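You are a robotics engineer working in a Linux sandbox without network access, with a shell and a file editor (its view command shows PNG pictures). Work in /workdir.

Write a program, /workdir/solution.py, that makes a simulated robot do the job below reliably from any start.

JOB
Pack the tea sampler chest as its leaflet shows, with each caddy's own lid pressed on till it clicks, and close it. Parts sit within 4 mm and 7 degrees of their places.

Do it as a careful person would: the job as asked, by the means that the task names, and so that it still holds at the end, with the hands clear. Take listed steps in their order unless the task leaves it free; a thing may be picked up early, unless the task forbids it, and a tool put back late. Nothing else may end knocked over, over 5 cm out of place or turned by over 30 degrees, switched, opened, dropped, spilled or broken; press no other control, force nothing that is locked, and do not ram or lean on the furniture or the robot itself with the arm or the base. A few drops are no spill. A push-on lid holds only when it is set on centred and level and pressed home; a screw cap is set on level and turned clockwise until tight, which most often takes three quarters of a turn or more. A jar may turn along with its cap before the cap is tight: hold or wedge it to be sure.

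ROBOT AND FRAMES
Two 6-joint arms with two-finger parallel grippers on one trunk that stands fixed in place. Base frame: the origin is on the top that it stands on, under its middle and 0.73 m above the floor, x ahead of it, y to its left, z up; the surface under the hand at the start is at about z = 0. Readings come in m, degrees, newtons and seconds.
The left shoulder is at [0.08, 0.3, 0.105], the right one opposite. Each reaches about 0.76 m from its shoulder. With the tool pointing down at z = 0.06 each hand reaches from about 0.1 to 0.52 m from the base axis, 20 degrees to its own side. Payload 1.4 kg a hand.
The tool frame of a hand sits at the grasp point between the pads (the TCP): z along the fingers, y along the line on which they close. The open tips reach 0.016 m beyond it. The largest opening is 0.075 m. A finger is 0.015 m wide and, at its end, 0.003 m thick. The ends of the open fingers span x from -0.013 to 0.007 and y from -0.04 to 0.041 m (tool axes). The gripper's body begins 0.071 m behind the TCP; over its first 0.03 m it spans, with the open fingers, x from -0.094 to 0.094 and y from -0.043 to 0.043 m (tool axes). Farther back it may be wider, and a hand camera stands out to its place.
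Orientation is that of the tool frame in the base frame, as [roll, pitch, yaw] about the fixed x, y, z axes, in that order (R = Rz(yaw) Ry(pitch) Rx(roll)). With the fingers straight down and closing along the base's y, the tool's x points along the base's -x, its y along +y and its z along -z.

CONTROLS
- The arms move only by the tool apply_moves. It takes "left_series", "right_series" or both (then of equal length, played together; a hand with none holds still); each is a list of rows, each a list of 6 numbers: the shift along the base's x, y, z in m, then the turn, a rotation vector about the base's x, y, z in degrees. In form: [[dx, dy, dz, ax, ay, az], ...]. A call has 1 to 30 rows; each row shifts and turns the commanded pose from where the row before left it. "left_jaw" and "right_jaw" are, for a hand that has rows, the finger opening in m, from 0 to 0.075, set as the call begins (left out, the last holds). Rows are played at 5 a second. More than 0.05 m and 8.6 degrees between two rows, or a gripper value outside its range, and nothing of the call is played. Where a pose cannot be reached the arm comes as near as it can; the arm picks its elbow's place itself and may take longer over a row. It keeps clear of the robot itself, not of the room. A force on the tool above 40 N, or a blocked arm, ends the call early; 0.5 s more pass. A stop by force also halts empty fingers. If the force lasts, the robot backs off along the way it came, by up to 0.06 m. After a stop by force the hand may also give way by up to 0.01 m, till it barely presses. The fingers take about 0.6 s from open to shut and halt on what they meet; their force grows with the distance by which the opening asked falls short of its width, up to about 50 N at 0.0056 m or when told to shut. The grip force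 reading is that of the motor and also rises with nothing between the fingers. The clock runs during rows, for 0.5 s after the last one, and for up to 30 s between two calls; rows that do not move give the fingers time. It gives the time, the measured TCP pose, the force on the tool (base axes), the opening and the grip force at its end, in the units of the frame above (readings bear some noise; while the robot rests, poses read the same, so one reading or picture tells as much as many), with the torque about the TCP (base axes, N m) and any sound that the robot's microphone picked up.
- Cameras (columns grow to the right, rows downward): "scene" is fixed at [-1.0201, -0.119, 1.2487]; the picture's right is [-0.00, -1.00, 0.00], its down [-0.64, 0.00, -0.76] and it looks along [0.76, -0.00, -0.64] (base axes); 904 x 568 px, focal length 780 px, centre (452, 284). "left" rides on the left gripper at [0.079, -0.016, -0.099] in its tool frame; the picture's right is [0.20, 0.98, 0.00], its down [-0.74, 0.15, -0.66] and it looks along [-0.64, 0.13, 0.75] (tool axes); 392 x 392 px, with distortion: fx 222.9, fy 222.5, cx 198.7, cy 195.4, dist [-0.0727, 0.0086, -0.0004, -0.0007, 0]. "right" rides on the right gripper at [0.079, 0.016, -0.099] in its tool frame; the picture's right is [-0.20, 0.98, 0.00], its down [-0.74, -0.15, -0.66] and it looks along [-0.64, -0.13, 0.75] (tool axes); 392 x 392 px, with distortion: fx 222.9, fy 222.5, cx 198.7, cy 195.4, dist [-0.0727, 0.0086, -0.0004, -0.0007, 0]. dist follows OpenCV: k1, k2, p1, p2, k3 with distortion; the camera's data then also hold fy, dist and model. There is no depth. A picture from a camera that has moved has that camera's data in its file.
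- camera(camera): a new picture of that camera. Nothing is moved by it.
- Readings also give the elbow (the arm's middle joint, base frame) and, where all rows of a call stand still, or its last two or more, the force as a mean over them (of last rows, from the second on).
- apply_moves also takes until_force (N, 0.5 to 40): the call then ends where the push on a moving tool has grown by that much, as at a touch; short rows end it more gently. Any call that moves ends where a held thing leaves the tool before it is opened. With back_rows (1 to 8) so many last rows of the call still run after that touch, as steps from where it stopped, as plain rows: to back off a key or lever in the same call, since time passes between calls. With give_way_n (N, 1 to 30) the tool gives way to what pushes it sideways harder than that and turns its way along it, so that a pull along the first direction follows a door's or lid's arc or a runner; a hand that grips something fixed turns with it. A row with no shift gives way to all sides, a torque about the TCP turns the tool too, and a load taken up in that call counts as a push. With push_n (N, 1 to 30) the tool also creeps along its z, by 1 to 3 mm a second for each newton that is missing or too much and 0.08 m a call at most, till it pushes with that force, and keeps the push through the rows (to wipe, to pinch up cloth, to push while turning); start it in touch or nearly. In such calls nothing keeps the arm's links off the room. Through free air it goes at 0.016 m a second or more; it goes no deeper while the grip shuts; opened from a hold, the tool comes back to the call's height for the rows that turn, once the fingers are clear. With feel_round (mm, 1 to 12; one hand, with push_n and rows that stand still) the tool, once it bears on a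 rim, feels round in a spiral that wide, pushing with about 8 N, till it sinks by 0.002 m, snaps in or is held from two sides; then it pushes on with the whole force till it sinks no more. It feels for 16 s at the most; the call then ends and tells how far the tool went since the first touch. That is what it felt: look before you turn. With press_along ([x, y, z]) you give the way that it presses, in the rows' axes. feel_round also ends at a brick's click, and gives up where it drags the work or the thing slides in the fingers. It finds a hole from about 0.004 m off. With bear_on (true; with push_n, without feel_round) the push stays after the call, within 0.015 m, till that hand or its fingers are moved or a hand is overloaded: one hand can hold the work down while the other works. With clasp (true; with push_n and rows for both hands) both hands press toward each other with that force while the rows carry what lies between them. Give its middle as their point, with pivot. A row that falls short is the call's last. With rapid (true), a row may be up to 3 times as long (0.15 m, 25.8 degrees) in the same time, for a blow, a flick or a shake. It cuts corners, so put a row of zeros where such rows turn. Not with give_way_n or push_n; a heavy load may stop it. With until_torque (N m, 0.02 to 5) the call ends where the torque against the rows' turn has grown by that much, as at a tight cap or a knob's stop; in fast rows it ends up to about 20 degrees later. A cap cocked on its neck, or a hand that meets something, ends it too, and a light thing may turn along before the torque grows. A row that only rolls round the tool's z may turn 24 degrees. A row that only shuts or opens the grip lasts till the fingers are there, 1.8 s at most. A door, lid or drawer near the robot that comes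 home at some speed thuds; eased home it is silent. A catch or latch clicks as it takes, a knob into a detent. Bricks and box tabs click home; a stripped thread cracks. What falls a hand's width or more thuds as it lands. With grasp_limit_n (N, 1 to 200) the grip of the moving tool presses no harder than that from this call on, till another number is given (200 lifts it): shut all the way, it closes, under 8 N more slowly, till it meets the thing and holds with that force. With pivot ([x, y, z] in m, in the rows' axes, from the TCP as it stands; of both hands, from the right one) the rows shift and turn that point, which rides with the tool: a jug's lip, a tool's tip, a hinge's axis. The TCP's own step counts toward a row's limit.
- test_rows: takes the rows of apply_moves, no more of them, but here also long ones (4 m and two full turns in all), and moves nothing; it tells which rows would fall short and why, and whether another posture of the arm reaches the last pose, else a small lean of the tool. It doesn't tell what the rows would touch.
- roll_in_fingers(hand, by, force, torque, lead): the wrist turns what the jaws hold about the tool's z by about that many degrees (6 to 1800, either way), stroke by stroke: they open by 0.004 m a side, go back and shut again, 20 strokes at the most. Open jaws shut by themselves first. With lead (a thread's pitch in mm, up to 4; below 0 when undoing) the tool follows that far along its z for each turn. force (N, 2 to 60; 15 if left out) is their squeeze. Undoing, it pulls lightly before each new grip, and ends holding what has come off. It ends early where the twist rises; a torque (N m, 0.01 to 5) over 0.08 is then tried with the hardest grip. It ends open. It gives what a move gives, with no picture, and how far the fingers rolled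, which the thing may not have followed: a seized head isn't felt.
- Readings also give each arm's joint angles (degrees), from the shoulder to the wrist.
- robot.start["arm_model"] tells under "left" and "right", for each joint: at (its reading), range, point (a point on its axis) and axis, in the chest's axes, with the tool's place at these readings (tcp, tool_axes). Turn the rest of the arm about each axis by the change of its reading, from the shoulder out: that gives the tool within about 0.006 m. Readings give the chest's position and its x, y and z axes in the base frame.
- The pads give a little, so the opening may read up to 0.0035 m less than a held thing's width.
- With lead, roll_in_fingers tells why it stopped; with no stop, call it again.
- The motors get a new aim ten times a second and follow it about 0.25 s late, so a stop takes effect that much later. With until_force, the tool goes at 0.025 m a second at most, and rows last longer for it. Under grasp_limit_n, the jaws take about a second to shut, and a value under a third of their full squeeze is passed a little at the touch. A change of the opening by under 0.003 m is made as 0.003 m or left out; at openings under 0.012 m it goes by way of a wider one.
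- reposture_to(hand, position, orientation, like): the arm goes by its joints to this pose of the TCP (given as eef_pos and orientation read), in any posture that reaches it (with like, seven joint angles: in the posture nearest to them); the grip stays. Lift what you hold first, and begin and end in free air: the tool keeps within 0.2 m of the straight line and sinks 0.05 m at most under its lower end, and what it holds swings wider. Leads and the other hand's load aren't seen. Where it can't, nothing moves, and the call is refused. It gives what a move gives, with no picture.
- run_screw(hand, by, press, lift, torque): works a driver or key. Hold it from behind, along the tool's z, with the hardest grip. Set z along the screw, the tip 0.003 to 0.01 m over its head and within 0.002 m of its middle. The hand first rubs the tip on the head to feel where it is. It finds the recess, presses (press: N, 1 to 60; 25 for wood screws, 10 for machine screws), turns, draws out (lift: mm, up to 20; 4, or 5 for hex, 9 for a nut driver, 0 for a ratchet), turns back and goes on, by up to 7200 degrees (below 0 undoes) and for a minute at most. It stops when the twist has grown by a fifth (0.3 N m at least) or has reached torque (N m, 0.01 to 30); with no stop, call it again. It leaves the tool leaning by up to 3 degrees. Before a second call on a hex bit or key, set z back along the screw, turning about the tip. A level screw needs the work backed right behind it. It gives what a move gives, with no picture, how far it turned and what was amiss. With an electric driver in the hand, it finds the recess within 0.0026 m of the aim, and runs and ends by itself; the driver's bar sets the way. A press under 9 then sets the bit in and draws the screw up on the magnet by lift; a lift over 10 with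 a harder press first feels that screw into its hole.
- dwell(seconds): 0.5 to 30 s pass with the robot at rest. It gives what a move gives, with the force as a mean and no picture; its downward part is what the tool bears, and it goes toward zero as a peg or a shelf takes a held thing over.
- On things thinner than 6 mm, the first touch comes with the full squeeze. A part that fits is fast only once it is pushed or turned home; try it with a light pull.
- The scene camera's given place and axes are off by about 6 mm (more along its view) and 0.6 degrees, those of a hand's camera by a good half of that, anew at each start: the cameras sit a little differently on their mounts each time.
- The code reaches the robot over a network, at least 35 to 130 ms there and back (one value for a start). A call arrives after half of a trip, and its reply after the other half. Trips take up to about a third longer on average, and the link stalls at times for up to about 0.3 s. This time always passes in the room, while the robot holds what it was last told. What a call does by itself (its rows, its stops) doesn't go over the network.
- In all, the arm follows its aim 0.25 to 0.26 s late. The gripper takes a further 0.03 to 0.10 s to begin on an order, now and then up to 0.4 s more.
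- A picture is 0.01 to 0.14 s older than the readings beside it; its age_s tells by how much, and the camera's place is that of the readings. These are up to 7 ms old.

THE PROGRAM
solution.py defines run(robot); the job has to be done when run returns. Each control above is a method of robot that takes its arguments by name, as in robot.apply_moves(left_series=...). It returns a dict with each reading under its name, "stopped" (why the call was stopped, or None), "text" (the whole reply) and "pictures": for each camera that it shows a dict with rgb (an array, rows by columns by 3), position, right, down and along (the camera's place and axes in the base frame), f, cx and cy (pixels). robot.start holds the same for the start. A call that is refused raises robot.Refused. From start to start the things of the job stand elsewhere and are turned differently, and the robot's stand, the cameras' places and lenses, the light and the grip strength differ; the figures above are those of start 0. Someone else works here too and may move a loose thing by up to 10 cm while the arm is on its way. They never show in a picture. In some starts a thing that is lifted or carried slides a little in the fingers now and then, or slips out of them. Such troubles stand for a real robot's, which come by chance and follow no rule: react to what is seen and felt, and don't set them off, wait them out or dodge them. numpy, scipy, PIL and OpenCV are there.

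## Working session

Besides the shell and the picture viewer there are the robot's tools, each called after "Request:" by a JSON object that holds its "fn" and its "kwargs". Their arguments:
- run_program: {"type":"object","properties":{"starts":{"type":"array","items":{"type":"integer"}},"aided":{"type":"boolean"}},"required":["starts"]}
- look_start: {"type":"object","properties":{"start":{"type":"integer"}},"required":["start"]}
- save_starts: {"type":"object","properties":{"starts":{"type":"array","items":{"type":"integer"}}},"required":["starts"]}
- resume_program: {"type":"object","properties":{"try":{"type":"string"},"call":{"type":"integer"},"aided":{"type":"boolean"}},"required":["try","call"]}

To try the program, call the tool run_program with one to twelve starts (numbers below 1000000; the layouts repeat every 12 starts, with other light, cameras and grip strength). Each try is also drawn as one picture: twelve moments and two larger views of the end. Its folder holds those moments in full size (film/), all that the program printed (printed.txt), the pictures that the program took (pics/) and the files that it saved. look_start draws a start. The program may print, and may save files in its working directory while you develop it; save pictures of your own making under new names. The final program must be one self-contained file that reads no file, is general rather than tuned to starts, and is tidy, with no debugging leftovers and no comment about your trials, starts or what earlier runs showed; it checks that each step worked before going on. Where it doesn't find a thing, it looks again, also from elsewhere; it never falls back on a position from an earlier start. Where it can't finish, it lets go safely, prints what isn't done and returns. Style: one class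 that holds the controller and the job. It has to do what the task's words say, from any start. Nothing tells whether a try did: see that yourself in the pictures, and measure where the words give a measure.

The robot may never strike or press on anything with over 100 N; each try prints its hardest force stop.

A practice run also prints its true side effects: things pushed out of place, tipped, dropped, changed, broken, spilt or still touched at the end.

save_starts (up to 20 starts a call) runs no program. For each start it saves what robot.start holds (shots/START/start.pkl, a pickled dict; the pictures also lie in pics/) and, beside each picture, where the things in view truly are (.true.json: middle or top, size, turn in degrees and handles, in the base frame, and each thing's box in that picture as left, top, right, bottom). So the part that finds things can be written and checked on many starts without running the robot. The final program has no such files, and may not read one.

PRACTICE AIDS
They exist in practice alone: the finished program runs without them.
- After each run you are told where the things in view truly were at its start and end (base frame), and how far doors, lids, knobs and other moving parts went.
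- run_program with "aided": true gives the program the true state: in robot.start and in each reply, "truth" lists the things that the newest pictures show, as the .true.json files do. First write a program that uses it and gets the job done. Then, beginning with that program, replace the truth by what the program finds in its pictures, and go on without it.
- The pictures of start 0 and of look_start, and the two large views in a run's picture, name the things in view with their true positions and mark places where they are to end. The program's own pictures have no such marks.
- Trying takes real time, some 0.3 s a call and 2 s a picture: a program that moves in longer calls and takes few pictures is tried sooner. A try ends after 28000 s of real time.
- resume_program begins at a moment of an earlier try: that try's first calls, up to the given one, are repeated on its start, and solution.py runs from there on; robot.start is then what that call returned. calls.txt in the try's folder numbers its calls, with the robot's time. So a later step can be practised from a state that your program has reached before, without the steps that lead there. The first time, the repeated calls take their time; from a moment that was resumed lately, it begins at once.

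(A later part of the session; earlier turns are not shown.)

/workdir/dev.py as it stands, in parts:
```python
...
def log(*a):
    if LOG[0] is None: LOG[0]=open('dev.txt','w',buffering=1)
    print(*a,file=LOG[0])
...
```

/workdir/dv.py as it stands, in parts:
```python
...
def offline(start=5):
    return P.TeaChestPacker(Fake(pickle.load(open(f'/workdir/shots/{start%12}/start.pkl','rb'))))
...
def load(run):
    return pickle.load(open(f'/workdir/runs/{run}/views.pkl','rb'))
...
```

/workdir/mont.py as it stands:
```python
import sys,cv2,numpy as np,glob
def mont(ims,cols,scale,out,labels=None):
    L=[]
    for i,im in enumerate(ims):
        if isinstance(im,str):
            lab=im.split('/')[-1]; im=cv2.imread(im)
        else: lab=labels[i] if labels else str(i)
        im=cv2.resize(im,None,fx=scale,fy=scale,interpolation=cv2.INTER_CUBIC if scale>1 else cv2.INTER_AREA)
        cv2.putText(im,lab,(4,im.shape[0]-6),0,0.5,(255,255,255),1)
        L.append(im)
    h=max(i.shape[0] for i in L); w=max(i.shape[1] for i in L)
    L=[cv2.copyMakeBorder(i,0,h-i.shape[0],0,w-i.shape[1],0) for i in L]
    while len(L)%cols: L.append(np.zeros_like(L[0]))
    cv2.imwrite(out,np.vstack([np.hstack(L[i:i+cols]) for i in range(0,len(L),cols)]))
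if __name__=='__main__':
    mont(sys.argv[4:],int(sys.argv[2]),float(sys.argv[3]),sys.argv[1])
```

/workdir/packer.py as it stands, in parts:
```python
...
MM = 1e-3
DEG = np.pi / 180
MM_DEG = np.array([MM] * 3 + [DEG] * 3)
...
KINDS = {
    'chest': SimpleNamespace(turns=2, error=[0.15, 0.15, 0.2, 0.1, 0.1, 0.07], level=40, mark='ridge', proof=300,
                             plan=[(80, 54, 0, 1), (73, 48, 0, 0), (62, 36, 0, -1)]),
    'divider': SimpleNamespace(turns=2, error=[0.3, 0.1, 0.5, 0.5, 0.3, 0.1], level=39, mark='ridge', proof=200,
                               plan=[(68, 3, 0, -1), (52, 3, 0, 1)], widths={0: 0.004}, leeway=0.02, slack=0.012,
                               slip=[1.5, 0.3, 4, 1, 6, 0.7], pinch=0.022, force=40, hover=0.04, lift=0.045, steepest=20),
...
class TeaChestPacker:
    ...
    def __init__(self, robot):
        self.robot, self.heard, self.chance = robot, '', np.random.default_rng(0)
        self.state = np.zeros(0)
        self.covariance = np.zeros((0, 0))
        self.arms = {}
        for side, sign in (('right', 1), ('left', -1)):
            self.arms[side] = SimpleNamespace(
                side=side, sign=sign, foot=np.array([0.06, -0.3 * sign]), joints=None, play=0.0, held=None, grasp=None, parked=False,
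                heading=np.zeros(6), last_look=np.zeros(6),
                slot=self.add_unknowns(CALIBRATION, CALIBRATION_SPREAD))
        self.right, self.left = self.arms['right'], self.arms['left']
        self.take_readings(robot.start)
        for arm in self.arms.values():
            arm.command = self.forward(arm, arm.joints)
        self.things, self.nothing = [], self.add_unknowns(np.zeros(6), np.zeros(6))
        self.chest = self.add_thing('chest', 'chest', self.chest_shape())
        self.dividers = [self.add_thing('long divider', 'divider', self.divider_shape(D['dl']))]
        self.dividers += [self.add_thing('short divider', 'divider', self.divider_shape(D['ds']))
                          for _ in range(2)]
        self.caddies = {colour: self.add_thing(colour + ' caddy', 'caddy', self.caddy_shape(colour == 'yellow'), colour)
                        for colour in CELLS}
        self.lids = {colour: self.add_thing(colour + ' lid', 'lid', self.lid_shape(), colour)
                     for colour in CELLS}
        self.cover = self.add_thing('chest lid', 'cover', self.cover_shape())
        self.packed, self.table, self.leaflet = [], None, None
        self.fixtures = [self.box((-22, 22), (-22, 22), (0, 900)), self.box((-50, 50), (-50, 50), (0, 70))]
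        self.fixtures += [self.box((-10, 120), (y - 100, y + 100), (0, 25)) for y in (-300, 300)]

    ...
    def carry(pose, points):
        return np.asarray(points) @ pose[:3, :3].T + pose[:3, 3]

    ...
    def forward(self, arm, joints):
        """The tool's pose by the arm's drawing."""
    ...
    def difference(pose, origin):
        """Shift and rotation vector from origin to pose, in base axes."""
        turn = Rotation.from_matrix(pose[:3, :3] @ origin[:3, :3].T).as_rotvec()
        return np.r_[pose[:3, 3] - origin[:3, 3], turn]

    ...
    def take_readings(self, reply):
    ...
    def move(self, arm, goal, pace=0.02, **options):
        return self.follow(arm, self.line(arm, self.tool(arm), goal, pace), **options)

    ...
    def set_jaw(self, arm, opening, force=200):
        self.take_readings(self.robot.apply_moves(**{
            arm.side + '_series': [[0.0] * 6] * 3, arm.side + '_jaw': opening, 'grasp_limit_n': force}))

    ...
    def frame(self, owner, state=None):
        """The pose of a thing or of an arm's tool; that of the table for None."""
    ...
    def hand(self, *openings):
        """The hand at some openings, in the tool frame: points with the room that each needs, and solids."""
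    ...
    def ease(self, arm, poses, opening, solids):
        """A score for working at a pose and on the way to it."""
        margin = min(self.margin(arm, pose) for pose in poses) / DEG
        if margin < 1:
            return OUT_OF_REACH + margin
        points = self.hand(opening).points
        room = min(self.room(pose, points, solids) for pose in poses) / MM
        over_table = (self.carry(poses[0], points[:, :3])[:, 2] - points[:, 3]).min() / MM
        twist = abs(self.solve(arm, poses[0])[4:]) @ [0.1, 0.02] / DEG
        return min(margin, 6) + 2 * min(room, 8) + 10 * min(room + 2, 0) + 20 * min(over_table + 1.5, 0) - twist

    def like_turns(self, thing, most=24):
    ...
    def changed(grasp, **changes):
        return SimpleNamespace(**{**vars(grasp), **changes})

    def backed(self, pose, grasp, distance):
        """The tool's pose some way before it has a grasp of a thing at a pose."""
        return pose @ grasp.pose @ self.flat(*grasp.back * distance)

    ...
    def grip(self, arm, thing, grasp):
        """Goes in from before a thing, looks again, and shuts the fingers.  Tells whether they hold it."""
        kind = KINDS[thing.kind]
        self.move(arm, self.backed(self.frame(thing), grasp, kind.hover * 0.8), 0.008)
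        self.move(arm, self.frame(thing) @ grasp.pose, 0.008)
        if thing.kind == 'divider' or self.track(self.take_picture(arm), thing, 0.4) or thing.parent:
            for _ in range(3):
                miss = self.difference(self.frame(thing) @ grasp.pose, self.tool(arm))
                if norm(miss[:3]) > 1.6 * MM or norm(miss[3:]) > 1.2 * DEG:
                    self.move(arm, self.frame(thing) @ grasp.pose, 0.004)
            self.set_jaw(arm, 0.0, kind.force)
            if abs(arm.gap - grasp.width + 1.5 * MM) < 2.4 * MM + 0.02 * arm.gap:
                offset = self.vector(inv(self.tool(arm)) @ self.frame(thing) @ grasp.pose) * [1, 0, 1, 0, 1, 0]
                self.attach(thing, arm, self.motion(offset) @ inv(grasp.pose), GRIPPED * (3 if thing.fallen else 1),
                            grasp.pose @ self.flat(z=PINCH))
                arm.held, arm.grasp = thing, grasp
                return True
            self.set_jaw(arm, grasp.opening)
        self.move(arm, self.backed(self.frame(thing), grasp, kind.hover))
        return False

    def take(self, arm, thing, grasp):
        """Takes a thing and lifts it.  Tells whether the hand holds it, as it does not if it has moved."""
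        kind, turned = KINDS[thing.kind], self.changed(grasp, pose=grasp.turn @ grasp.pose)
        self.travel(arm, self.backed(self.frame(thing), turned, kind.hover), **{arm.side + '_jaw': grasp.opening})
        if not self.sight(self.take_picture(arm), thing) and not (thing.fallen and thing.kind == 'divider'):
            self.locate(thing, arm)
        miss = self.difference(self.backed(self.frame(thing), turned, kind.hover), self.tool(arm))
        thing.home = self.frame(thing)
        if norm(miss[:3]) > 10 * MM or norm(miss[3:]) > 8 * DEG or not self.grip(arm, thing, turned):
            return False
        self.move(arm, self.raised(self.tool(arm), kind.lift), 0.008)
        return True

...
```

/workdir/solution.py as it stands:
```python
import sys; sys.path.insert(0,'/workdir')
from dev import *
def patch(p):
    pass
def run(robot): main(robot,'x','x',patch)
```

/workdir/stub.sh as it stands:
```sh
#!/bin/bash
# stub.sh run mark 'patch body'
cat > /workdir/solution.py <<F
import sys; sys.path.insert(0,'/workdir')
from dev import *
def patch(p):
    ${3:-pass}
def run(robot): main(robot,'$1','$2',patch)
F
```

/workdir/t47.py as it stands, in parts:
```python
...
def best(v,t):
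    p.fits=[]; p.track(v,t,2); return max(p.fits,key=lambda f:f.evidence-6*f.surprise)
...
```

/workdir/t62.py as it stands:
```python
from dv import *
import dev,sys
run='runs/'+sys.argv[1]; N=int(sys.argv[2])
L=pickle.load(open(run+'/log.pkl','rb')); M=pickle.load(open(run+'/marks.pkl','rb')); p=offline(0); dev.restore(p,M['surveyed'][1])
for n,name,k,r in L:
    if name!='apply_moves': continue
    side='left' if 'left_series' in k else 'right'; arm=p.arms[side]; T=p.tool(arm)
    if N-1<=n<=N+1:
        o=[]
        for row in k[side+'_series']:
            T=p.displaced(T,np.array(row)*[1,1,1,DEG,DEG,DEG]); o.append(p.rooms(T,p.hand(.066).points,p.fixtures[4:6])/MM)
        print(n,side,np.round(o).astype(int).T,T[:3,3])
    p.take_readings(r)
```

Request:
{"fn": "run_program", "kwargs": {"starts": [63,70,76,71,75,82], "aided": true}}

```text
start 63: the program ran to its end; ended at 677 s after 360 calls; force stops 0; side effects: none; picture: runs/032_start63/film.png
truly, at the start (base frame, m): sampler chest middle [0.312, -0.278, 0.02], turned -34.0 degrees; long divider middle [0.153, -0.137, 0.022], turned -51.0 degrees; short divider middle [0.102, -0.179, 0.022], turned -51.0 degrees; short divider middle [0.127, -0.158, 0.022], turned -51.0 degrees; small red caddy middle [0.251, 0.024, 0.028], turned -50.0 degrees; small yellow caddy middle [0.283, -0.102, 0.028], turned -56.0 degrees; small green caddy middle [0.187, 0.094, 0.028], turned -25.0 degrees; small blue caddy middle [0.132, -0.012, 0.028], turned -26.0 degrees; small purple caddy middle [0.329, -0.041, 0.028], turned -64.0 degrees; small black caddy middle [0.209, -0.062, 0.028], turned -47.0 degrees; glazed chest lid middle [0.61, -0.311, 0.033], turned -38.0 degrees; red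 caddy lid middle [0.353, -0.554, 0.007], turned -38.0 degrees; yellow caddy lid middle [0.55, -0.501, 0.007], turned -69.0 degrees; green caddy lid middle [0.253, -0.416, 0.007], turned -64.0 degrees; blue caddy lid middle [0.489, -0.416, 0.007], turned -46.0 degrees; purple caddy lid middle [0.448, -0.463, 0.007], turned -69.0 degrees
truly, at the end (base frame, m): sampler chest middle [0.31, -0.272, 0.02], turned -35.0 degrees; long divider middle [0.309, -0.272, 0.023], turned 145.0 degrees; short divider middle [0.33, -0.287, 0.023], turned -125.0 degrees; short divider middle [0.289, -0.257, 0.023], turned -125.0 degrees; small red caddy middle [0.281, -0.222, 0.034], turned -125.0 degrees; small yellow caddy middle [0.323, -0.251, 0.034], turned -125.0 degrees; small green caddy middle [0.364, -0.281, 0.034], turned 145.0 degrees; small blue caddy middle [0.252, -0.263, 0.034], turned -36.0 degrees; small purple caddy middle [0.296, -0.293, 0.034], turned 145.0 degrees; small black caddy middle [0.335, -0.323, 0.034], turned -125.0 degrees; glazed chest lid middle [0.309, -0.272, 0.063], turned -35.0 degrees; red caddy lid middle [0.281, -0.222, 0.059], turned 16.0 degrees; yellow caddy lid middle [0.323, -0.251, 0.059], turned -43.0 degrees; green caddy lid middle [0.364, -0.281, 0.059], turned -24.0 degrees; blue caddy lid middle [0.252, -0.263, 0.059], turned -52.0 degrees; purple caddy lid middle [0.296, -0.293, 0.059], turned -44.0 degrees
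The chest is packed and closed.
done 16

start 70: the program ran to its end; ended at 691 s after 373 calls; force stops 0; side effects: none; picture: runs/032_start70/film.png
truly, at the start (base frame, m): sampler chest middle [0.334, -0.206, 0.02], turned -37.0 degrees; long divider middle [0.115, -0.113, 0.022], turned -33.0 degrees; short divider middle [0.079, -0.168, 0.022], turned -33.0 degrees; short divider middle [0.097, -0.14, 0.022], turned -33.0 degrees; small red caddy middle [0.258, 0.002, 0.028], turned -45.0 degrees; small yellow caddy middle [0.244, -0.098, 0.028], turned -66.0 degrees; small green caddy middle [0.206, 0.069, 0.028], turned -54.0 degrees; small blue caddy middle [0.162, 0.012, 0.028], turned -48.0 degrees; small purple caddy middle [0.305, -0.04, 0.028], turned -51.0 degrees; small black caddy middle [0.205, -0.035, 0.028], turned -45.0 degrees; glazed chest lid middle [0.574, -0.344, 0.033], turned -46.0 degrees; red caddy lid middle [0.358, -0.537, 0.007], turned -62.0 degrees; yellow caddy lid middle [0.515, -0.488, 0.007], turned -6.0 degrees; green caddy lid middle [0.305, -0.345, 0.007], turned -73.0 degrees; blue caddy lid middle [0.362, -0.42, 0.007], turned -32.0 degrees; purple caddy lid middle [0.393, -0.479, 0.007], turned -31.0 degrees
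truly, at the end (base frame, m): sampler chest middle [0.33, -0.205, 0.02], turned -37.0 degrees; long divider middle [0.329, -0.205, 0.023], turned 143.0 degrees; short divider middle [0.35, -0.221, 0.023], turned -127.0 degrees; short divider middle [0.309, -0.19, 0.023], turned -128.0 degrees; small yellow caddy middle [0.344, -0.185, 0.034], turned -37.0 degrees; small green caddy middle [0.384, -0.217, 0.034], turned -37.0 degrees; small blue caddy middle [0.273, -0.195, 0.034], turned -37.0 degrees; small purple caddy middle [0.313, -0.225, 0.034], turned -128.0 degrees; small black caddy middle [0.353, -0.257, 0.034], turned -38.0 degrees; glazed chest lid middle [0.328, -0.206, 0.063], turned -37.0 degrees; red caddy lid middle [0.304, -0.155, 0.059], turned 20.0 degrees; yellow caddy lid middle [0.344, -0.185, 0.059], turned -30.0 degrees; green caddy lid middle [0.384, -0.217, 0.059], turned -35.0 degrees; blue caddy lid middle [0.273, -0.195, 0.059], turned 35.0 degrees; purple caddy lid middle [0.313, -0.225, 0.059], turned 6.0 degrees; black caddy lid middle [0.353, -0.257, 0.059], turned -84.0 degrees
The chest is packed and closed.
done 16

start 76: the program ran to its end; ended at 818 s after 424 calls; force stops 0; side effects: none; picture: runs/032_start76/film.png
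truly, at the start (base frame, m): sampler chest middle [0.36, -0.16, 0.02], turned -57.0 degrees; long divider middle [0.185, -0.161, 0.022], turned -43.0 degrees; short divider middle [0.14, -0.209, 0.022], turned -43.0 degrees; short divider middle [0.162, -0.185, 0.022], turned -43.0 degrees; small red caddy middle [0.297, 0.146, 0.028], turned -41.0 degrees; small yellow caddy middle [0.223, -0.093, 0.028], turned -45.0 degrees; small green caddy middle [0.194, 0.147, 0.028], turned -50.0 degrees; small blue caddy middle [0.114, 0.112, 0.028], turned -52.0 degrees; small purple caddy middle [0.389, -0.019, 0.028], turned -48.0 degrees; small black caddy middle [0.197, 0.058, 0.028], turned -42.0 degrees; glazed chest lid middle [0.592, -0.275, 0.033], turned -51.0 degrees; red caddy lid middle [0.459, -0.449, 0.007], turned -18.0 degrees; yellow caddy lid middle [0.528, -0.404, 0.007], turned -57.0 degrees; green caddy lid middle [0.286, -0.353, 0.007], turned -33.0 degrees; blue caddy lid middle [0.397, -0.327, 0.007], turned -38.0 degrees; purple caddy lid middle [0.351, -0.447, 0.007], turned -36.0 degrees
truly, at the end (base frame, m): sampler chest middle [0.358, -0.16, 0.02], turned -56.0 degrees; long divider middle [0.358, -0.16, 0.023], turned -56.0 degrees; short divider middle [0.344, -0.139, 0.023], turned 34.0 degrees; small red caddy middle [0.349, -0.103, 0.034], turned -56.0 degrees; small yellow caddy middle [0.378, -0.147, 0.034], turned -146.0 degrees; small green caddy middle [0.406, -0.189, 0.034], turned -57.0 degrees; small blue caddy middle [0.308, -0.131, 0.034], turned -147.0 degrees; small purple caddy middle [0.336, -0.174, 0.034], turned -57.0 degrees; small black caddy middle [0.364, -0.217, 0.034], turned -56.0 degrees; glazed chest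 lid middle [0.358, -0.16, 0.063], turned -56.0 degrees; red caddy lid middle [0.349, -0.103, 0.059], turned 46.0 degrees; yellow caddy lid middle [0.378, -0.148, 0.059], turned 80.0 degrees; green caddy lid middle [0.406, -0.189, 0.059], turned 1.0 degrees; blue caddy lid middle [0.308, -0.131, 0.059], turned -20.0 degrees; purple caddy lid middle [0.336, -0.174, 0.059], turned 9.0 degrees; black caddy lid middle [0.364, -0.217, 0.059], turned 40.0 degrees
Trouble: the black caddy slipped out of the fingers.
Trouble: the black caddy slipped out of the fingers.
The chest is packed and closed.
done 16

start 71: the program ran to its end; ended at 776 s after 408 calls; force stops 0; side effects: none; picture: runs/032_start71/film.png
truly, at the start (base frame, m): sampler chest middle [0.36, -0.123, 0.02], turned -35.0 degrees; long divider middle [0.11, -0.107, 0.022], turned -33.0 degrees; short divider middle [0.074, -0.162, 0.022], turned -33.0 degrees; short divider middle [0.092, -0.134, 0.022], turned -33.0 degrees; small red caddy middle [0.294, 0.142, 0.028], turned -40.0 degrees; small yellow caddy middle [0.242, -0.045, 0.028], turned -62.0 degrees; small green caddy middle [0.206, 0.165, 0.028], turned -37.0 degrees; small blue caddy middle [0.254, 0.084, 0.028], turned -19.0 degrees; small purple caddy middle [0.296, 0.023, 0.028], turned -39.0 degrees; small black caddy middle [0.184, 0.02, 0.028], turned -73.0 degrees; glazed chest lid middle [0.556, -0.233, 0.033], turned -46.0 degrees; red caddy lid middle [0.386, -0.476, 0.007], turned -10.0 degrees; yellow caddy lid middle [0.524, -0.401, 0.007], turned -42.0 degrees; green caddy lid middle [0.365, -0.292, 0.007], turned -20.0 degrees; blue caddy lid middle [0.49, -0.317, 0.007], turned -30.0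 degrees; purple caddy lid middle [0.404, -0.379, 0.007], turned -71.0 degrees
truly, at the end (base frame, m): sampler chest middle [0.354, -0.124, 0.02], turned -36.0 degrees; long divider middle [0.354, -0.125, 0.023], turned 144.0 degrees; short divider middle [0.334, -0.109, 0.023], turned -126.0 degrees; small red caddy middle [0.327, -0.074, 0.034], turned -37.0 degrees; small yellow caddy middle [0.37, -0.105, 0.034], turned -126.0 degrees; small green caddy middle [0.409, -0.134, 0.034], turned 144.0 degrees; small purple caddy middle [0.339, -0.146, 0.034], turned -126.0 degrees; small black caddy middle [0.38, -0.176, 0.034], turned -126.0 degrees; glazed chest lid middle [0.354, -0.125, 0.063], turned -36.0 degrees; red caddy lid middle [0.327, -0.074, 0.059], turned 58.0 degrees; yellow caddy lid middle [0.37, -0.105, 0.059], turned -64.0 degrees; green caddy lid middle [0.409, -0.134, 0.059], turned 19.0 degrees; blue caddy lid middle [0.297, -0.115, 0.059], turned 112.0 degrees; purple caddy lid middle [0.339, -0.146, 0.059], turned -18.0 degrees; black caddy lid middle [0.38, -0.176, 0.059], turned -12.0 degrees; tall water glass middle [-0.057, 0.226, 0.044], turned -45.0 degrees
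The chest is packed and closed.
done 16

start 75: the program ran to its end; ended at 679 s after 352 calls; force stops 0; side effects: none; picture: runs/032_start75/film.png
truly, at the start (base frame, m): sampler chest middle [0.312, -0.278, 0.02], turned -34.0 degrees; long divider middle [0.153, -0.137, 0.022], turned -51.0 degrees; short divider middle [0.102, -0.179, 0.022], turned -51.0 degrees; short divider middle [0.127, -0.158, 0.022], turned -51.0 degrees; small red caddy middle [0.251, 0.024, 0.028], turned -50.0 degrees; small yellow caddy middle [0.283, -0.102, 0.028], turned -56.0 degrees; small green caddy middle [0.187, 0.094, 0.028], turned -25.0 degrees; small blue caddy middle [0.132, -0.012, 0.028], turned -26.0 degrees; small purple caddy middle [0.329, -0.041, 0.028], turned -64.0 degrees; small black caddy middle [0.209, -0.062, 0.028], turned -47.0 degrees; glazed chest lid middle [0.61, -0.311, 0.033], turned -38.0 degrees; red caddy lid middle [0.353, -0.554, 0.007], turned -38.0 degrees; yellow caddy lid middle [0.55, -0.501, 0.007], turned -69.0 degrees; green caddy lid middle [0.253, -0.416, 0.007], turned -64.0 degrees; blue caddy lid middle [0.489, -0.416, 0.007], turned -46.0 degrees; purple caddy lid middle [0.448, -0.463, 0.007], turned -69.0 degrees
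truly, at the end (base frame, m): sampler chest middle [0.306, -0.276, 0.02], turned -35.0 degrees; long divider middle [0.306, -0.277, 0.023], turned 145.0 degrees; short divider middle [0.327, -0.291, 0.023], turned -125.0 degrees; short divider middle [0.285, -0.262, 0.023], turned -125.0 degrees; small red caddy middle [0.278, -0.227, 0.034], turned -125.0 degrees; small yellow caddy middle [0.323, -0.255, 0.034], turned -125.0 degrees; small green caddy middle [0.361, -0.285, 0.034], turned -35.0 degrees; small blue caddy middle [0.249, -0.269, 0.034], turned -34.0 degrees; small purple caddy middle [0.29, -0.297, 0.034], turned 145.0 degrees; small black caddy middle [0.333, -0.328, 0.034], turned -125.0 degrees; glazed chest lid middle [0.307, -0.277, 0.063], turned -35.0 degrees; red caddy lid middle [0.278, -0.227, 0.059], turned 17.0 degrees; yellow caddy lid middle [0.323, -0.255, 0.059], turned -44.0 degrees; green caddy lid middle [0.361, -0.285, 0.059], turned -24.0 degrees; blue caddy lid middle [0.249, -0.269, 0.059], turned -50.0 degrees; purple caddy lid middle [0.29, -0.297, 0.059], turned -44.0 degrees
The chest is packed and closed.
done 16

start 82: the program ran to its end; ended at 672 s after 367 calls; force stops 0; side effects: none; picture: runs/032_start82/film.png
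truly, at the start (base frame, m): sampler chest middle [0.334, -0.206, 0.02], turned -37.0 degrees; long divider middle [0.115, -0.113, 0.022], turned -33.0 degrees; short divider middle [0.079, -0.168, 0.022], turned -33.0 degrees; short divider middle [0.097, -0.14, 0.022], turned -33.0 degrees; small red caddy middle [0.258, 0.002, 0.028], turned -45.0 degrees; small yellow caddy middle [0.244, -0.098, 0.028], turned -66.0 degrees; small green caddy middle [0.206, 0.069, 0.028], turned -54.0 degrees; small blue caddy middle [0.162, 0.012, 0.028], turned -48.0 degrees; small purple caddy middle [0.305, -0.04, 0.028], turned -51.0 degrees; small black caddy middle [0.205, -0.035, 0.028], turned -45.0 degrees; glazed chest lid middle [0.574, -0.344, 0.033], turned -46.0 degrees; red caddy lid middle [0.358, -0.537, 0.007], turned -62.0 degrees; yellow caddy lid middle [0.515, -0.488, 0.007], turned -6.0 degrees; green caddy lid middle [0.305, -0.345, 0.007], turned -73.0 degrees; blue caddy lid middle [0.362, -0.42, 0.007], turned -32.0 degrees; purple caddy lid middle [0.393, -0.479, 0.007], turned -31.0 degrees
truly, at the end (base frame, m): sampler chest middle [0.332, -0.206, 0.02], turned -38.0 degrees; long divider middle [0.332, -0.205, 0.023], turned 142.0 degrees; short divider middle [0.312, -0.19, 0.023], turned -128.0 degrees; short divider middle [0.352, -0.221, 0.023], turned -128.0 degrees; small red caddy middle [0.307, -0.154, 0.034], turned -38.0 degrees; small yellow caddy middle [0.347, -0.186, 0.034], turned -38.0 degrees; small green caddy middle [0.387, -0.216, 0.034], turned 142.0 degrees; small blue caddy middle [0.276, -0.195, 0.034], turned -38.0 degrees; small purple caddy middle [0.317, -0.226, 0.034], turned -128.0 degrees; small black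 caddy middle [0.357, -0.258, 0.034], turned -128.0 degrees; glazed chest lid middle [0.332, -0.206, 0.063], turned -38.0 degrees; red caddy lid middle [0.307, -0.154, 0.059], turned 18.0 degrees; yellow caddy lid middle [0.347, -0.186, 0.059], turned -30.0 degrees; green caddy lid middle [0.387, -0.216, 0.059], turned -36.0 degrees; blue caddy lid middle [0.276, -0.195, 0.059], turned 18.0 degrees; purple caddy lid middle [0.317, -0.226, 0.059], turned 35.0 degrees
The chest is packed and closed.
done 16
```

```bash
cd /workdir; python t60.py '032*' | cut -c1-200; grep -c . runs/032*/dev.txt; grep -h '!!' runs/032*/dev.txt | grep -v snap | cut -c1-150 | head -20
```

```text
032_start63 3 {'lleaf': (-5, 5), 'lwall': (-64, 5), 'rleaf': (16, 168), 'rpole': (11, 149)} 
032_start70 10 {'lleaf': (3, 5), 'lwall': (-59, 5), 'rleaf': (36, 190), 'rpole': (-6, 50)} 
032_start71 11 {'lleaf': (-2, 221), 'lwall': (-53, 5), 'rleaf': (42, 167), 'rpole': (-12, 50)} 
032_start75 3 {'lleaf': (-6, 5), 'lwall': (-65, 5), 'rleaf': (16, 167), 'rpole': (13, 149)} 
032_start76 4 {'lleaf': (4, 255), 'lwall': (-29, 5), 'rleaf': (29, 202), 'rpole': (18, 179)} 
032_start82 10 {'lleaf': (3, 5), 'lwall': (-61, 5), 'rleaf': (36, 213), 'rpole': (2, 62)} 
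runs/032_start63/dev.txt:348
runs/032_start70/dev.txt:355
runs/032_start71/dev.txt:370
runs/032_start75/dev.txt:345
runs/032_start76/dev.txt:397
runs/032_start82/dev.txt:365
  !! #131 t262.9 stopped in row 8 (right hand): the held thing left the tool; the comma {}
  !! #148 t320.3 stopped in row 14 (right hand): the held thing left the tool; the comm {'heard': 'thud'}
```

```bash
cd /workdir && python t62.py 032_start75 5; python t62.py 032_start70 5 | head -3;  python t62.py 032_start71 221; sed -i 's/p.fixtures\[4:6\]/p.fixtures[int(sys.argv[3]) if len(sys.argv)>3 else 4:][:2]/' t62.py; python t62.py 032_start71 50 0
```

```text
4 left [[  0   0   0]
 [-64 -64 -64]] [0.3 0.2 0.2]
5 left [[ -6   4  16  30  40  45]
 [-65 -63 -59 -54 -51 -49]] [0.2 0.3 0.1]
4 left [[  2   2   2]
 [-58 -58 -58]] [0.3 0.2 0.2]
5 left [[  3  12  24  38  50  54]
220 right [[111 112 124 142 164 190 217 244 270 293 312 326 337]
 [193 193 207 225 248 275 304 332 359 383 404 420 432]] [ 0.3 -0.4  0.1]
221 left [[ 78  71  63  54  48  50  45  37  38  30  22  29  27  18  15  18  18  16  18  10  19  20  10  -2   0   2]
 [-15 -11  -6   0   3   6  10  13  14  16  10   5   0  -3  -5  -7  -6  -5  -3   0   8  18  28  36  36  36]] [0.3 0.1 0.1]
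49 left [[ 89 101 108 116 122 127 132 138 144 149 153 158 162 167 171 176 180 184 188 193 200 206]
 [ 92  96  99 101 103 105 109 112 116 121 125 130 134 139 143 148 152 156 160 165 172 178]] [0.2 0.3 0.1]
50 right [[248 235 220 212 205 199 193 186 179 170 163 157 152 145 136 127 115 102  89  83  68  54  49  35  26  23  22   2   0 -12]
 [220 207 192 184 177 171 165 158 151 142 135 129 124 120 110  99  89  85  79  72  66  61  56  54  51  51  50  49  45  36]] [ 0.1 -0.1  0.1]
51 right [[12 11 11]
 [38 32 29]] [ 0.1 -0.1  0.1]
```

```bash
cd /workdir && python - <<'E'
import pickle
for r in ('022_start12','022_start15','022_start17','022_start19','021_start44','020_start30'):
    M=pickle.load(open(f'runs/{r}/marks.pkl','rb'))
    print(r,[(k,v[0],[i for i,t in enumerate(v[1]['things']) if t.get('fallen')],len(v[1]['extra']['fixtures'])) for k,v in M.items() if 'lost' in k])
E
cat runs/022_start12/solution.py | head -40; ./stub.sh 022_start12 'lost short divider' "prep(p,2)"
```

```text
022_start12 [('lost short divider', 75, [], 9), ('lost short divider+', 99, [], 9), ('lost yellow caddy', 116, [], 9), ('lost blue caddy', 133, [], 9), ('lost black caddy', 150, [], 9), ('lost red lid', 168, [], 9), ('lost purple lid', 186, [], 9), ('lost blue lid', 204, [], 9)]
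022_start15 [('lost long divider', 46, [], 9), ('lost short divider', 61, [], 9), ('lost short divider+', 77, [], 9), ('lost black caddy', 95, [], 9), ('lost yellow caddy', 113, [], 9), ('lost blue caddy', 131, [], 9), ('lost red lid', 150, [], 9), ('lost purple lid', 167, [], 9), ('lost green lid', 184, [], 9), ('lost blue lid', 201, [], 9)]
022_start17 [('lost short divider', 65, [], 9), ('lost short divider+', 81, [], 9), ('lost yellow caddy', 99, [], 9), ('lost black caddy', 119, [], 9), ('lost purple caddy', 136, [], 9), ('lost red lid', 155, [], 9), ('lost purple lid', 173, [], 9), ('lost yellow lid', 191, [], 9), ('lost black lid', 208, [], 9)]
022_start19 [('lost short divider', 73, [], 9), ('lost short divider+', 89, [], 9), ('lost black caddy', 106, [], 9), ('lost yellow caddy', 126, [], 9), ('lost blue caddy', 143, [], 9), ('lost green lid', 161, [], 9), ('lost blue lid', 179, [], 9), ('lost red lid', 197, [], 9), ('lost black lid', 212, [], 9)]
021_start44 [('lost yellow caddy', 115, [], 9), ('lost yellow caddy+', 127, [], 9)]
020_start30 [('lost black caddy', 101, [], 9)]
import sys; sys.path.insert(0,'/workdir')
from exp1 import run
```

```bash
cd /workdir && for r in runs/0{23,24,25,26,27,28,29,30,32}_*; do n=$(grep -c 'slipped' $r/printed.txt); echo -n "$(basename $r | sed 's/_start/:/')=$(grep slipped $r/printed.txt | sed 's/.*the \(.*\) slipped.*/\1/' | tr '\n' ',') "; done; echo; ls runs | wc -l; du -sh runs; df -h /workdir | tail -1
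```

```text
023:37= 024:17= 025:17= 026:15= 027:48= 027:49= 028:50=black caddy,green caddy, 028:51=red caddy, 028:52= 028:53= 028:54= 028:55= 028:56= 028:60= 029:53= 030:57= 030:58=green caddy, 030:59= 030:61= 030:64= 030:66=chest lid, 030:68=green caddy,chest lid, 030:72= 032:63= 032:70= 032:71= 032:75= 032:76=black caddy,black caddy, 032:82= 
84
5.0G	runs
/dev/vda        252G  6.5G   75G   8% /
```

Request:
{"fn": "resume_program", "kwargs": {"try": "022_start12", "call": 75, "aided": true}}

```text
start 12: the program ran to its end; ended at 412 s after 184 calls; force stops 0; side effects: none; picture: runs/033_start12/film.png
truly, at the start (base frame, m): sampler chest middle [0.371, -0.062, 0.02], turned -41.0 degrees; long divider middle [0.165, -0.124, 0.022], turned -34.0 degrees; short divider middle [0.129, -0.179, 0.022], turned -34.0 degrees; short divider middle [0.147, -0.152, 0.022], turned -34.0 degrees; small red caddy middle [0.266, 0.162, 0.028], turned -49.0 degrees; small yellow caddy middle [0.19, -0.031, 0.028], turned -11.0 degrees; small green caddy middle [0.294, 0.274, 0.028], turned -24.0 degrees; small blue caddy middle [0.111, 0.056, 0.028], turned -30.0 degrees; small purple caddy middle [0.352, 0.111, 0.028], turned -18.0 degrees; small black caddy middle [0.198, 0.104, 0.028], turned -68.0 degrees; glazed chest lid middle [0.554, -0.183, 0.033], turned -46.0 degrees; red caddy lid middle [0.345, -0.343, 0.007], turned -75.0 degrees; yellow caddy lid middle [0.483, -0.359, 0.007], turned -24.0 degrees; green caddy lid middle [0.387, -0.244, 0.007], turned -30.0 degrees; blue caddy lid middle [0.495, -0.269, 0.007], turned -34.0 degrees; purple caddy lid middle [0.42, -0.307, 0.007], turned -62.0 degrees
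truly, at the end (base frame, m): sampler chest middle [0.37, -0.061, 0.02], turned -41.0 degrees; long divider middle [0.37, -0.061, 0.023], turned 139.0 degrees; short divider middle [0.128, -0.175, 0.016], turned -31.0 degrees; short divider middle [0.148, -0.15, 0.022], turned -34.0 degrees; small red caddy middle [0.266, 0.162, 0.028], turned -49.0 degrees; small yellow caddy middle [0.19, -0.031, 0.028], turned -11.0 degrees; small green caddy middle [0.294, 0.274, 0.028], turned -24.0 degrees; small blue caddy middle [0.111, 0.056, 0.028], turned -30.0 degrees; small purple caddy middle [0.352, 0.111, 0.028], turned -18.0 degrees; small black caddy middle [0.198, 0.104, 0.028], turned -68.0 degrees; glazed chest lid middle [0.554, -0.183, 0.033], turned -46.0 degrees; red caddy lid middle [0.345, -0.343, 0.007], turned -75.0 degrees; yellow caddy lid middle [0.483, -0.359, 0.007], turned -24.0 degrees; green caddy lid middle [0.387, -0.244, 0.007], turned -30.0 degrees; blue caddy lid middle [0.495, -0.269, 0.007], turned -34.0 degrees; purple caddy lid middle [0.42, -0.307, 0.007], turned -62.0 degrees
Trouble: the short divider does not go into its place.
FAILED
```

```bash
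cd /workdir && cat runs/033_start12/dev.txt | cut -c1-150 | head -48
```

```text
   #76 jaw 70 -> 70.0 0.0
   v0 track green caddy True n142 s0.79 e233 [ 2.1  1.8 -0.1 -0.1  0.   0.2]
   v0 track red caddy True n76 s0.60 e164 [-0.5  2.7 -0.5  0.1 -0.2  1.3]
   v0 track purple caddy False n7 s1.00 e11 [-0.  0.  0. -0.  0.  0.]
   v1 track black caddy True n160 s0.82 e377 [ 1.8 -0.1  0.4  0.   0.1  0.1]
   v1 track yellow caddy True n100 s1.00 e224 [-0.9  5.4  0.1  0.1  0.  -0.9]
   v1 track blue caddy True n110 s0.63 e142 [ 0.3  0.8  0.4  0.   0.  -0.3]
   v2 track red caddy True n102 s0.52 e131 [-0.1  0.4 -0.3  0.1  0.2 -0.1]
   v2 track purple caddy True n113 s0.74 e170 [-0.   0.7  0.1  0.   0.1  0.7]
   v2 track black caddy True n144 s0.95 e525 [ 0.6  0.4 -0.4  0.1 -0.1  0.2]
   v3 track yellow caddy True n104 s0.73 e212 [ 0.4  0.4 -0.1  0.1 -0.1 -0.2]
   v3 track black caddy True n87 s0.75 e261 [ 1.5  0.8  0.5  0.1 -0.1 -0.1]
   v3 track purple caddy True n126 s0.71 e224 [-0.2  0.1 -0.2  0.1  0.   0.1]
   v4 track yellow caddy True n75 s0.71 e103 [-0.4  0.1  0.3 -0.   0.   0.2]
   v4 track blue caddy True n59 s0.55 e17 [-0.1  0.  -0.1 -0.1 -0.   0.1]
   v4 track black caddy True n106 s0.64 e171 [-0.1 -0.4  0.  -0.   0.  -0. ]
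   #91 jaw 70 -> 70.0 0.1
  locate short divider
   v5 search short divider False 
   v5 track short divider True n96 s1.00 e361 [-0.7 -0.4  0.7 -0.2  0.3 -0. ]
   v6 track short divider True n96 s1.00 e351 [-0.4 -0.   0.  -0.2 -0.  -0.1]
   v7 track short divider True n96 s1.00 e336 [ 0.5 -0.1 -0.3 -0.1 -0.1  0. ]
   v5 rummage short divider True 21s [ 135.2 -173.3   16. ] tilt 90
   TRUE [ 148. -150.   22.] tilt 11
  turn_over short divider
  take right short divider w34 o56 score 1 lean 0
  !! #98 t221.0 None {'right hand out of reach, approached as far as the arm can': "row 20 (row 20: the arm would meet the robot's body; short by 0.00
   v8 track short divider True n94 s0.95 e455 [-0.4  0.4 -0.4 -0.  -0.1 -0.1]
  !! #100 t222.3 None {'right hand out of reach, approached as far as the arm can': "row 3 (row 3: the arm would meet the robot's body; short by 0.004
  !! #101 t223.1 None {'right hand out of reach, approached as far as the arm can': "row 1 (row 1: the arm would meet the robot's body; short by 0.006
  !! #102 t224.0 None {'right hand out of reach, approached as far as the arm can': "row 1 (row 1: the arm would meet the robot's body; short by 0.004
  !! #103 t224.8 None {'right hand out of reach, approached as far as the arm can': "row 1 (row 1: the arm would meet the robot's body; short by 0.004
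  !! #104 t225.6 None {'right hand out of reach, approached as far as the arm can': "row 1 (row 1: the arm would meet the robot's body; short by 0.004
   #105 jaw 0 -> 0.0 38.9
   #106 jaw 56 -> 56.4 0.1
  turn_over short divider
  take right short divider w34 o56 score 1 lean 0
   v9 track short divider True n92 s0.87 e458 [ 0.   0.3  0.1 -0.  -0.  -0. ]
  !! #111 t234.4 None {'right hand out of reach, approached as far as the arm can': "row 1 (row 1: the arm would meet the robot's body; short by 0.005
  !! #112 t235.2 None {'right hand out of reach, approached as far as the arm can': "row 1 (row 1: the arm would meet the robot's body; short by 0.004
  !! #113 t236.2 None {'right hand out of reach, approached as far as the arm can': "row 1 (row 1: the arm would meet the robot's body; short by 0.004
  !! #114 t237.0 None {'right hand out of reach, approached as far as the arm can': "row 1 (row 1: the arm would meet the robot's body; short by 0.004
   #115 jaw 0 -> 0.0 38.6
   #116 jaw 56 -> 56.2 0.1
  turn_over short divider
  take right short divider w34 o56 score 1 lean 0
   v10 track short divider True n92 s0.87 e454 [-0.2  0.  -0.1 -0.   0.  -0. ]
  !! #121 t246.2 None {'right hand out of reach, approached as far as the arm can': "row 2 (row 2: the arm would meet the robot's body; short by 0.008
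```

```bash
cd /workdir && cat > t63.py <<'E'
from dv import *
import dev,glob,sys
p=offline(0)
seen=set()
for run in sorted(glob.glob('runs/*')):
    try: L=pickle.load(open(run+'/log.pkl','rb'))
    except Exception: continue
    for e in L:
        if len(e)!=4: break
        n,name,k,r=e
        for key,val in r.items():
            if 'out of reach' in key and 'body' in str(val):
                side=key.split()[0]; p.take_readings(r); a=p.arms[side]; T=p.forward(a,a.joints); pts=p.carry(T,p.hand(.05).points[:,:3])
                d=np.hypot(*(pts[:,:2]-a.foot).T); i=np.argmin(d+10*(pts[:,2]>.16)); dp=np.hypot(*pts[:,:2].T).min()
                tag=(run,tuple((a.joints/DEG/10).round()))
                if tag in seen: continue
                seen.add(tag); print(run[5:],n,side,(a.joints/DEG).round(),'tcp',(T[:3,3]/MM).round(),'foot d %.0f z %.0f'%(d[i]/MM,pts[i,2]/MM),p.hand(.05).points[i,:3]/MM,'pole %.0f'%(dp/MM),str(val)[40:110])
E
python t63.py | tail -30
```

```text
Traceback (most recent call last):
  File "/workdir/t63.py", line 11, in <module>
    for key,val in r.items():
                   ^^^^^^^
AttributeError: 'float' object has no attribute 'items'
```

```bash
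cd /workdir && sed -i 's/if len(e)!=4: break/if len(e)!=4 or not isinstance(e[3],dict): break/' t63.py && python t63.py | tail -30; python - <<'E'
import pickle
L=pickle.load(open('/workdir/runs/033_start12/log.pkl','rb'))
print([r['text'][:700] for n,_,_,r in L if n==101])
E
```

```text
033_start12 98 right [ 81. -25. 135.  72.  -0.  68.] tcp [ 122. -175.   75.] foot d 82 z 122 [  7.   58.9 -44. ] pole 100 obot's body; short by 0.009 m and 0.0 degrees)
033_start12 111 right [ 81. -25. 140.  67.   0.  68.] tcp [ 121. -176.   58.] foot d 81 z 103 [  7.   58.9 -44. ] pole 102 ot's body; short by 0.005 m and 1.0 degrees)
["t: 223.1\nleft_eef_pos: [0.1957, 0.286, 0.1234]\nleft_orientation: [-178.3, -1.1, 173.7]\nleft_ft_force: [1.0, 0.0, -0.6]\nleft_torque: [0.0, 0.0, -0.02]\nleft_finger_gap: 0.0695\nleft_finger_force: 0.1\nleft_joint angles: [4.5, -19.2, 0.0, 121.0, 79.3, 88.4, -1.9]\nleft_elbow: [-0.006, 0.3051, 0.3539]\nright_eef_pos: [0.1212, -0.1768, 0.0613]\nright_orientation: [177.2, -1.2, -31.0]\nright_ft_force: [-0.4, 0.1, 1.0]\nright_torque: [-0.03, 0.05, 0.01]\nright_finger_gap: 0.056\nright_finger_force: 0.0\nright_joint angles: [80.9, -24.1, 0.0, 138.3, 68.9, 90.1, -68.0]\nright_elbow: [0.0461, -0.387, 0.346]\nright hand out of reach, approached as far as the arm can: row 1 (row 1: the arm would meet the robot's bo"]
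```

```bash
cd /workdir && cat > t64.py <<'E'
from dv import *
import dev,glob,sys
p=offline(0); best={}
for run in sorted(glob.glob('runs/03[0-2]*')+glob.glob('runs/02[3-9]*')):
    try: L=pickle.load(open(run+'/log.pkl','rb'))
    except Exception: continue
    for n,name,k,r in L:
        if name!='apply_moves': continue
        side='left' if 'left_series' in k else 'right'; p.take_readings(r); a=p.arms[side]; T=p.forward(a,a.joints); H=p.hand(round(a.gap,2)).points[:,:3]; pts=p.carry(T,H)
        d=np.hypot(*(pts[:,:2]-a.foot).T)
        for z in range(0,300,30):
            m=(pts[:,2]>=z*MM)&(pts[:,2]<(z+30)*MM)
            if m.any():
                i=np.argmin(d+10*~m); x=(round(d[i]/MM),run[5:],n,tuple((H[i]/MM).round().tolist())); best[z]=min(best.get(z,x),x)
for z in sorted(best): print(z,best[z])
E
python t64.py
```

```text
0 (103, '030_start64', 123, (7.0, -15.0, 4.0))
30 (90, '032_start76', 72, (7.0, -28.0, -24.0))
60 (75, '032_start76', 72, (7.0, -44.0, -44.0))
90 (71, '032_start75', 73, (95.0, 38.0, -85.0))
120 (70, '032_start63', 74, (79.0, 38.0, -99.0))
150 (63, '032_start76', 72, (-9.0, -61.0, -140.0))
180 (44, '028_start54', 272, (95.0, 13.0, -85.0))
210 (22, '024_start17', 162, (110.0, -13.0, -103.0))
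240 (48, '032_start63', 39, (110.0, 13.0, -103.0))
270 (96, '028_start51', 254, (-44.0, 70.0, -140.0))
```

```bash
cd /workdir && python - <<'E'
s=open('packer.py').read()
s=s.replace('''        return min(margin, 6) + 2 * min(room, 8) + 10 * min(room + 2, 0) + 20 * min(over_table + 1.5, 0) - twist
''','''        misses = sum(norm(self.difference(poses[0], pose) / MM_DEG) < 14 for pose in self.missed)
        return (min(margin, 6) + 2 * min(room, 8) + 10 * min(room + 2, 0) + 20 * min(over_table + 1.5, 0)
                - twist - 10 * misses)
''')
s=s.replace('''        """A score for working at a pose and on the way to it."""''','''        """A score for working at a pose and on the way to it.  It falls with each grip that missed there."""''')
s=s.replace('''            self.set_jaw(arm, grasp.opening)
        self.move(arm, self.backed(self.frame(thing), grasp, kind.hover))
''','''            self.set_jaw(arm, grasp.opening)
        self.missed.append(self.frame(thing) @ grasp.pose)
        self.move(arm, self.backed(self.frame(thing), grasp, kind.hover))
''')
s=s.replace("self.packed, self.table, self.leaflet = [], None, None","self.packed, self.missed, self.table, self.leaflet = [], [], None, None")
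open('packer.py','w').write(s)
E
```

```text
(no output)
```

Request:
{"fn": "resume_program", "kwargs": {"try": "022_start12", "call": 75, "aided": true}}

```text
start 12: the program ran to its end; ended at 270 s after 63 calls; force stops 0; side effects: none; picture: runs/034_start12/film.png
truly, at the start (base frame, m): sampler chest middle [0.371, -0.062, 0.02], turned -41.0 degrees; long divider middle [0.165, -0.124, 0.022], turned -34.0 degrees; short divider middle [0.129, -0.179, 0.022], turned -34.0 degrees; short divider middle [0.147, -0.152, 0.022], turned -34.0 degrees; small red caddy middle [0.266, 0.162, 0.028], turned -49.0 degrees; small yellow caddy middle [0.19, -0.031, 0.028], turned -11.0 degrees; small green caddy middle [0.294, 0.274, 0.028], turned -24.0 degrees; small blue caddy middle [0.111, 0.056, 0.028], turned -30.0 degrees; small purple caddy middle [0.352, 0.111, 0.028], turned -18.0 degrees; small black caddy middle [0.198, 0.104, 0.028], turned -68.0 degrees; glazed chest lid middle [0.554, -0.183, 0.033], turned -46.0 degrees; red caddy lid middle [0.345, -0.343, 0.007], turned -75.0 degrees; yellow caddy lid middle [0.483, -0.359, 0.007], turned -24.0 degrees; green caddy lid middle [0.387, -0.244, 0.007], turned -30.0 degrees; blue caddy lid middle [0.495, -0.269, 0.007], turned -34.0 degrees; purple caddy lid middle [0.42, -0.307, 0.007], turned -62.0 degrees
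truly, at the end (base frame, m): sampler chest middle [0.37, -0.061, 0.02], turned -41.0 degrees; long divider middle [0.37, -0.061, 0.023], turned 139.0 degrees; short divider middle [0.128, -0.175, 0.016], turned -31.0 degrees; short divider middle [0.148, -0.15, 0.022], turned -34.0 degrees; small red caddy middle [0.266, 0.162, 0.028], turned -49.0 degrees; small yellow caddy middle [0.19, -0.031, 0.028], turned -11.0 degrees; small green caddy middle [0.294, 0.274, 0.028], turned -24.0 degrees; small blue caddy middle [0.111, 0.056, 0.028], turned -30.0 degrees; small purple caddy middle [0.352, 0.111, 0.028], turned -18.0 degrees; small black caddy middle [0.198, 0.104, 0.028], turned -68.0 degrees; glazed chest lid middle [0.554, -0.183, 0.033], turned -46.0 degrees; red caddy lid middle [0.345, -0.343, 0.007], turned -75.0 degrees; yellow caddy lid middle [0.483, -0.359, 0.007], turned -24.0 degrees; green caddy lid middle [0.387, -0.244, 0.007], turned -30.0 degrees; blue caddy lid middle [0.495, -0.269, 0.007], turned -34.0 degrees; purple caddy lid middle [0.42, -0.307, 0.007], turned -62.0 degrees
Trouble: the short divider does not go into its place.
FAILED
```

```bash
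cd /workdir && cat runs/034_start12/dev.txt | cut -c1-130 | grep -v '!!' | sed -n '23,60p'
```

```text
   v5 rummage short divider True 23s [ 134.8 -172.9   16. ] tilt 90
   TRUE [ 148. -150.   22.] tilt 11
  turn_over short divider
  take right short divider w34 o56 score 2 lean 0
   v8 track short divider True n92 s0.93 e431 [-0.3  0.4 -0.3 -0.  -0.1 -0. ]
   #105 jaw 0 -> 0.0 38.7
   #106 jaw 56 -> 56.4 0.1
  turn_over short divider
  take right short divider w34 o56 score 1 lean 0
   v9 track short divider True n90 s0.94 e307 [ 0.4  0.  -0.2 -0.1  0.   0. ]
  turn_over short divider
  take right short divider w34 o56 score 1 lean 0
   v10 track short divider True n91 s0.95 e318 [ 0.  -0.  -0.1 -0.1  0.  -0. ]
  turn_over short divider
  take right short divider w34 o56 score 1 lean 10
   v11 track short divider True n92 s1.00 e321 [ 0.1  0.1  0.  -0.1 -0.   0. ]
  turn_over short divider
  take right short divider w34 o56 score 1 lean 10
   v12 track short divider True n92 s1.00 e330 [ 0.   0.   0.  -0.1 -0.   0. ]
  turn_over short divider
  take right short divider w34 o56 score 1 lean 10
   v13 track short divider True n92 s1.00 e327 [ 0.1 -0.   0.  -0.1 -0.   0. ]
  turn_over short divider
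  take right short divider w34 o56 score 1 lean 10
   v14 track short divider True n92 s1.00 e326 [ 0.  0.  0. -0. -0. -0.]
  turn_over short divider
  take right short divider w34 o56 score 1 lean 10
   v15 track short divider True n92 s1.00 e325 [-0.   0.1  0.  -0.   0.   0. ]
  turn_over short divider
  take right short divider w34 o56 score 0 lean 10
   v16 track short divider True n91 s0.97 e321 [ 0.  0.  0. -0. -0.  0.]
  turn_over short divider
  take right short divider w34 o56 score 0 lean 10
   v17 track short divider True n92 s1.00 e326 [ 0.   0.1  0.  -0.   0.  -0. ]
  turn_over short divider
  take right short divider w34 o56 score 0 lean 10
   v18 track short divider True n92 s1.00 e325 [-0.  0.  0. -0.  0. -0.]
  turn_over short divider
```

```bash
cd /workdir && python - <<'E'
s=open('packer.py').read()
s=s.replace('''        self.missed.append(self.frame(thing) @ grasp.pose)
''','')
s=s.replace('''        kind, turned = KINDS[thing.kind], self.changed(grasp, pose=grasp.turn @ grasp.pose)
''','''        kind, turned = KINDS[thing.kind], self.changed(grasp, pose=grasp.turn @ grasp.pose)
        aim = self.frame(thing) @ turned.pose
''')
s=s.replace('''or not self.grip(arm, thing, turned):
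            return False
''','''or not self.grip(arm, thing, turned):
            self.missed.append(aim)
            return False
''')
s=s.replace("/ MM_DEG) < 14 for pose in self.missed","/ MM_DEG) < 25 for pose in self.missed")
open('packer.py','w').write(s)
E
```

```text
(no output)
```

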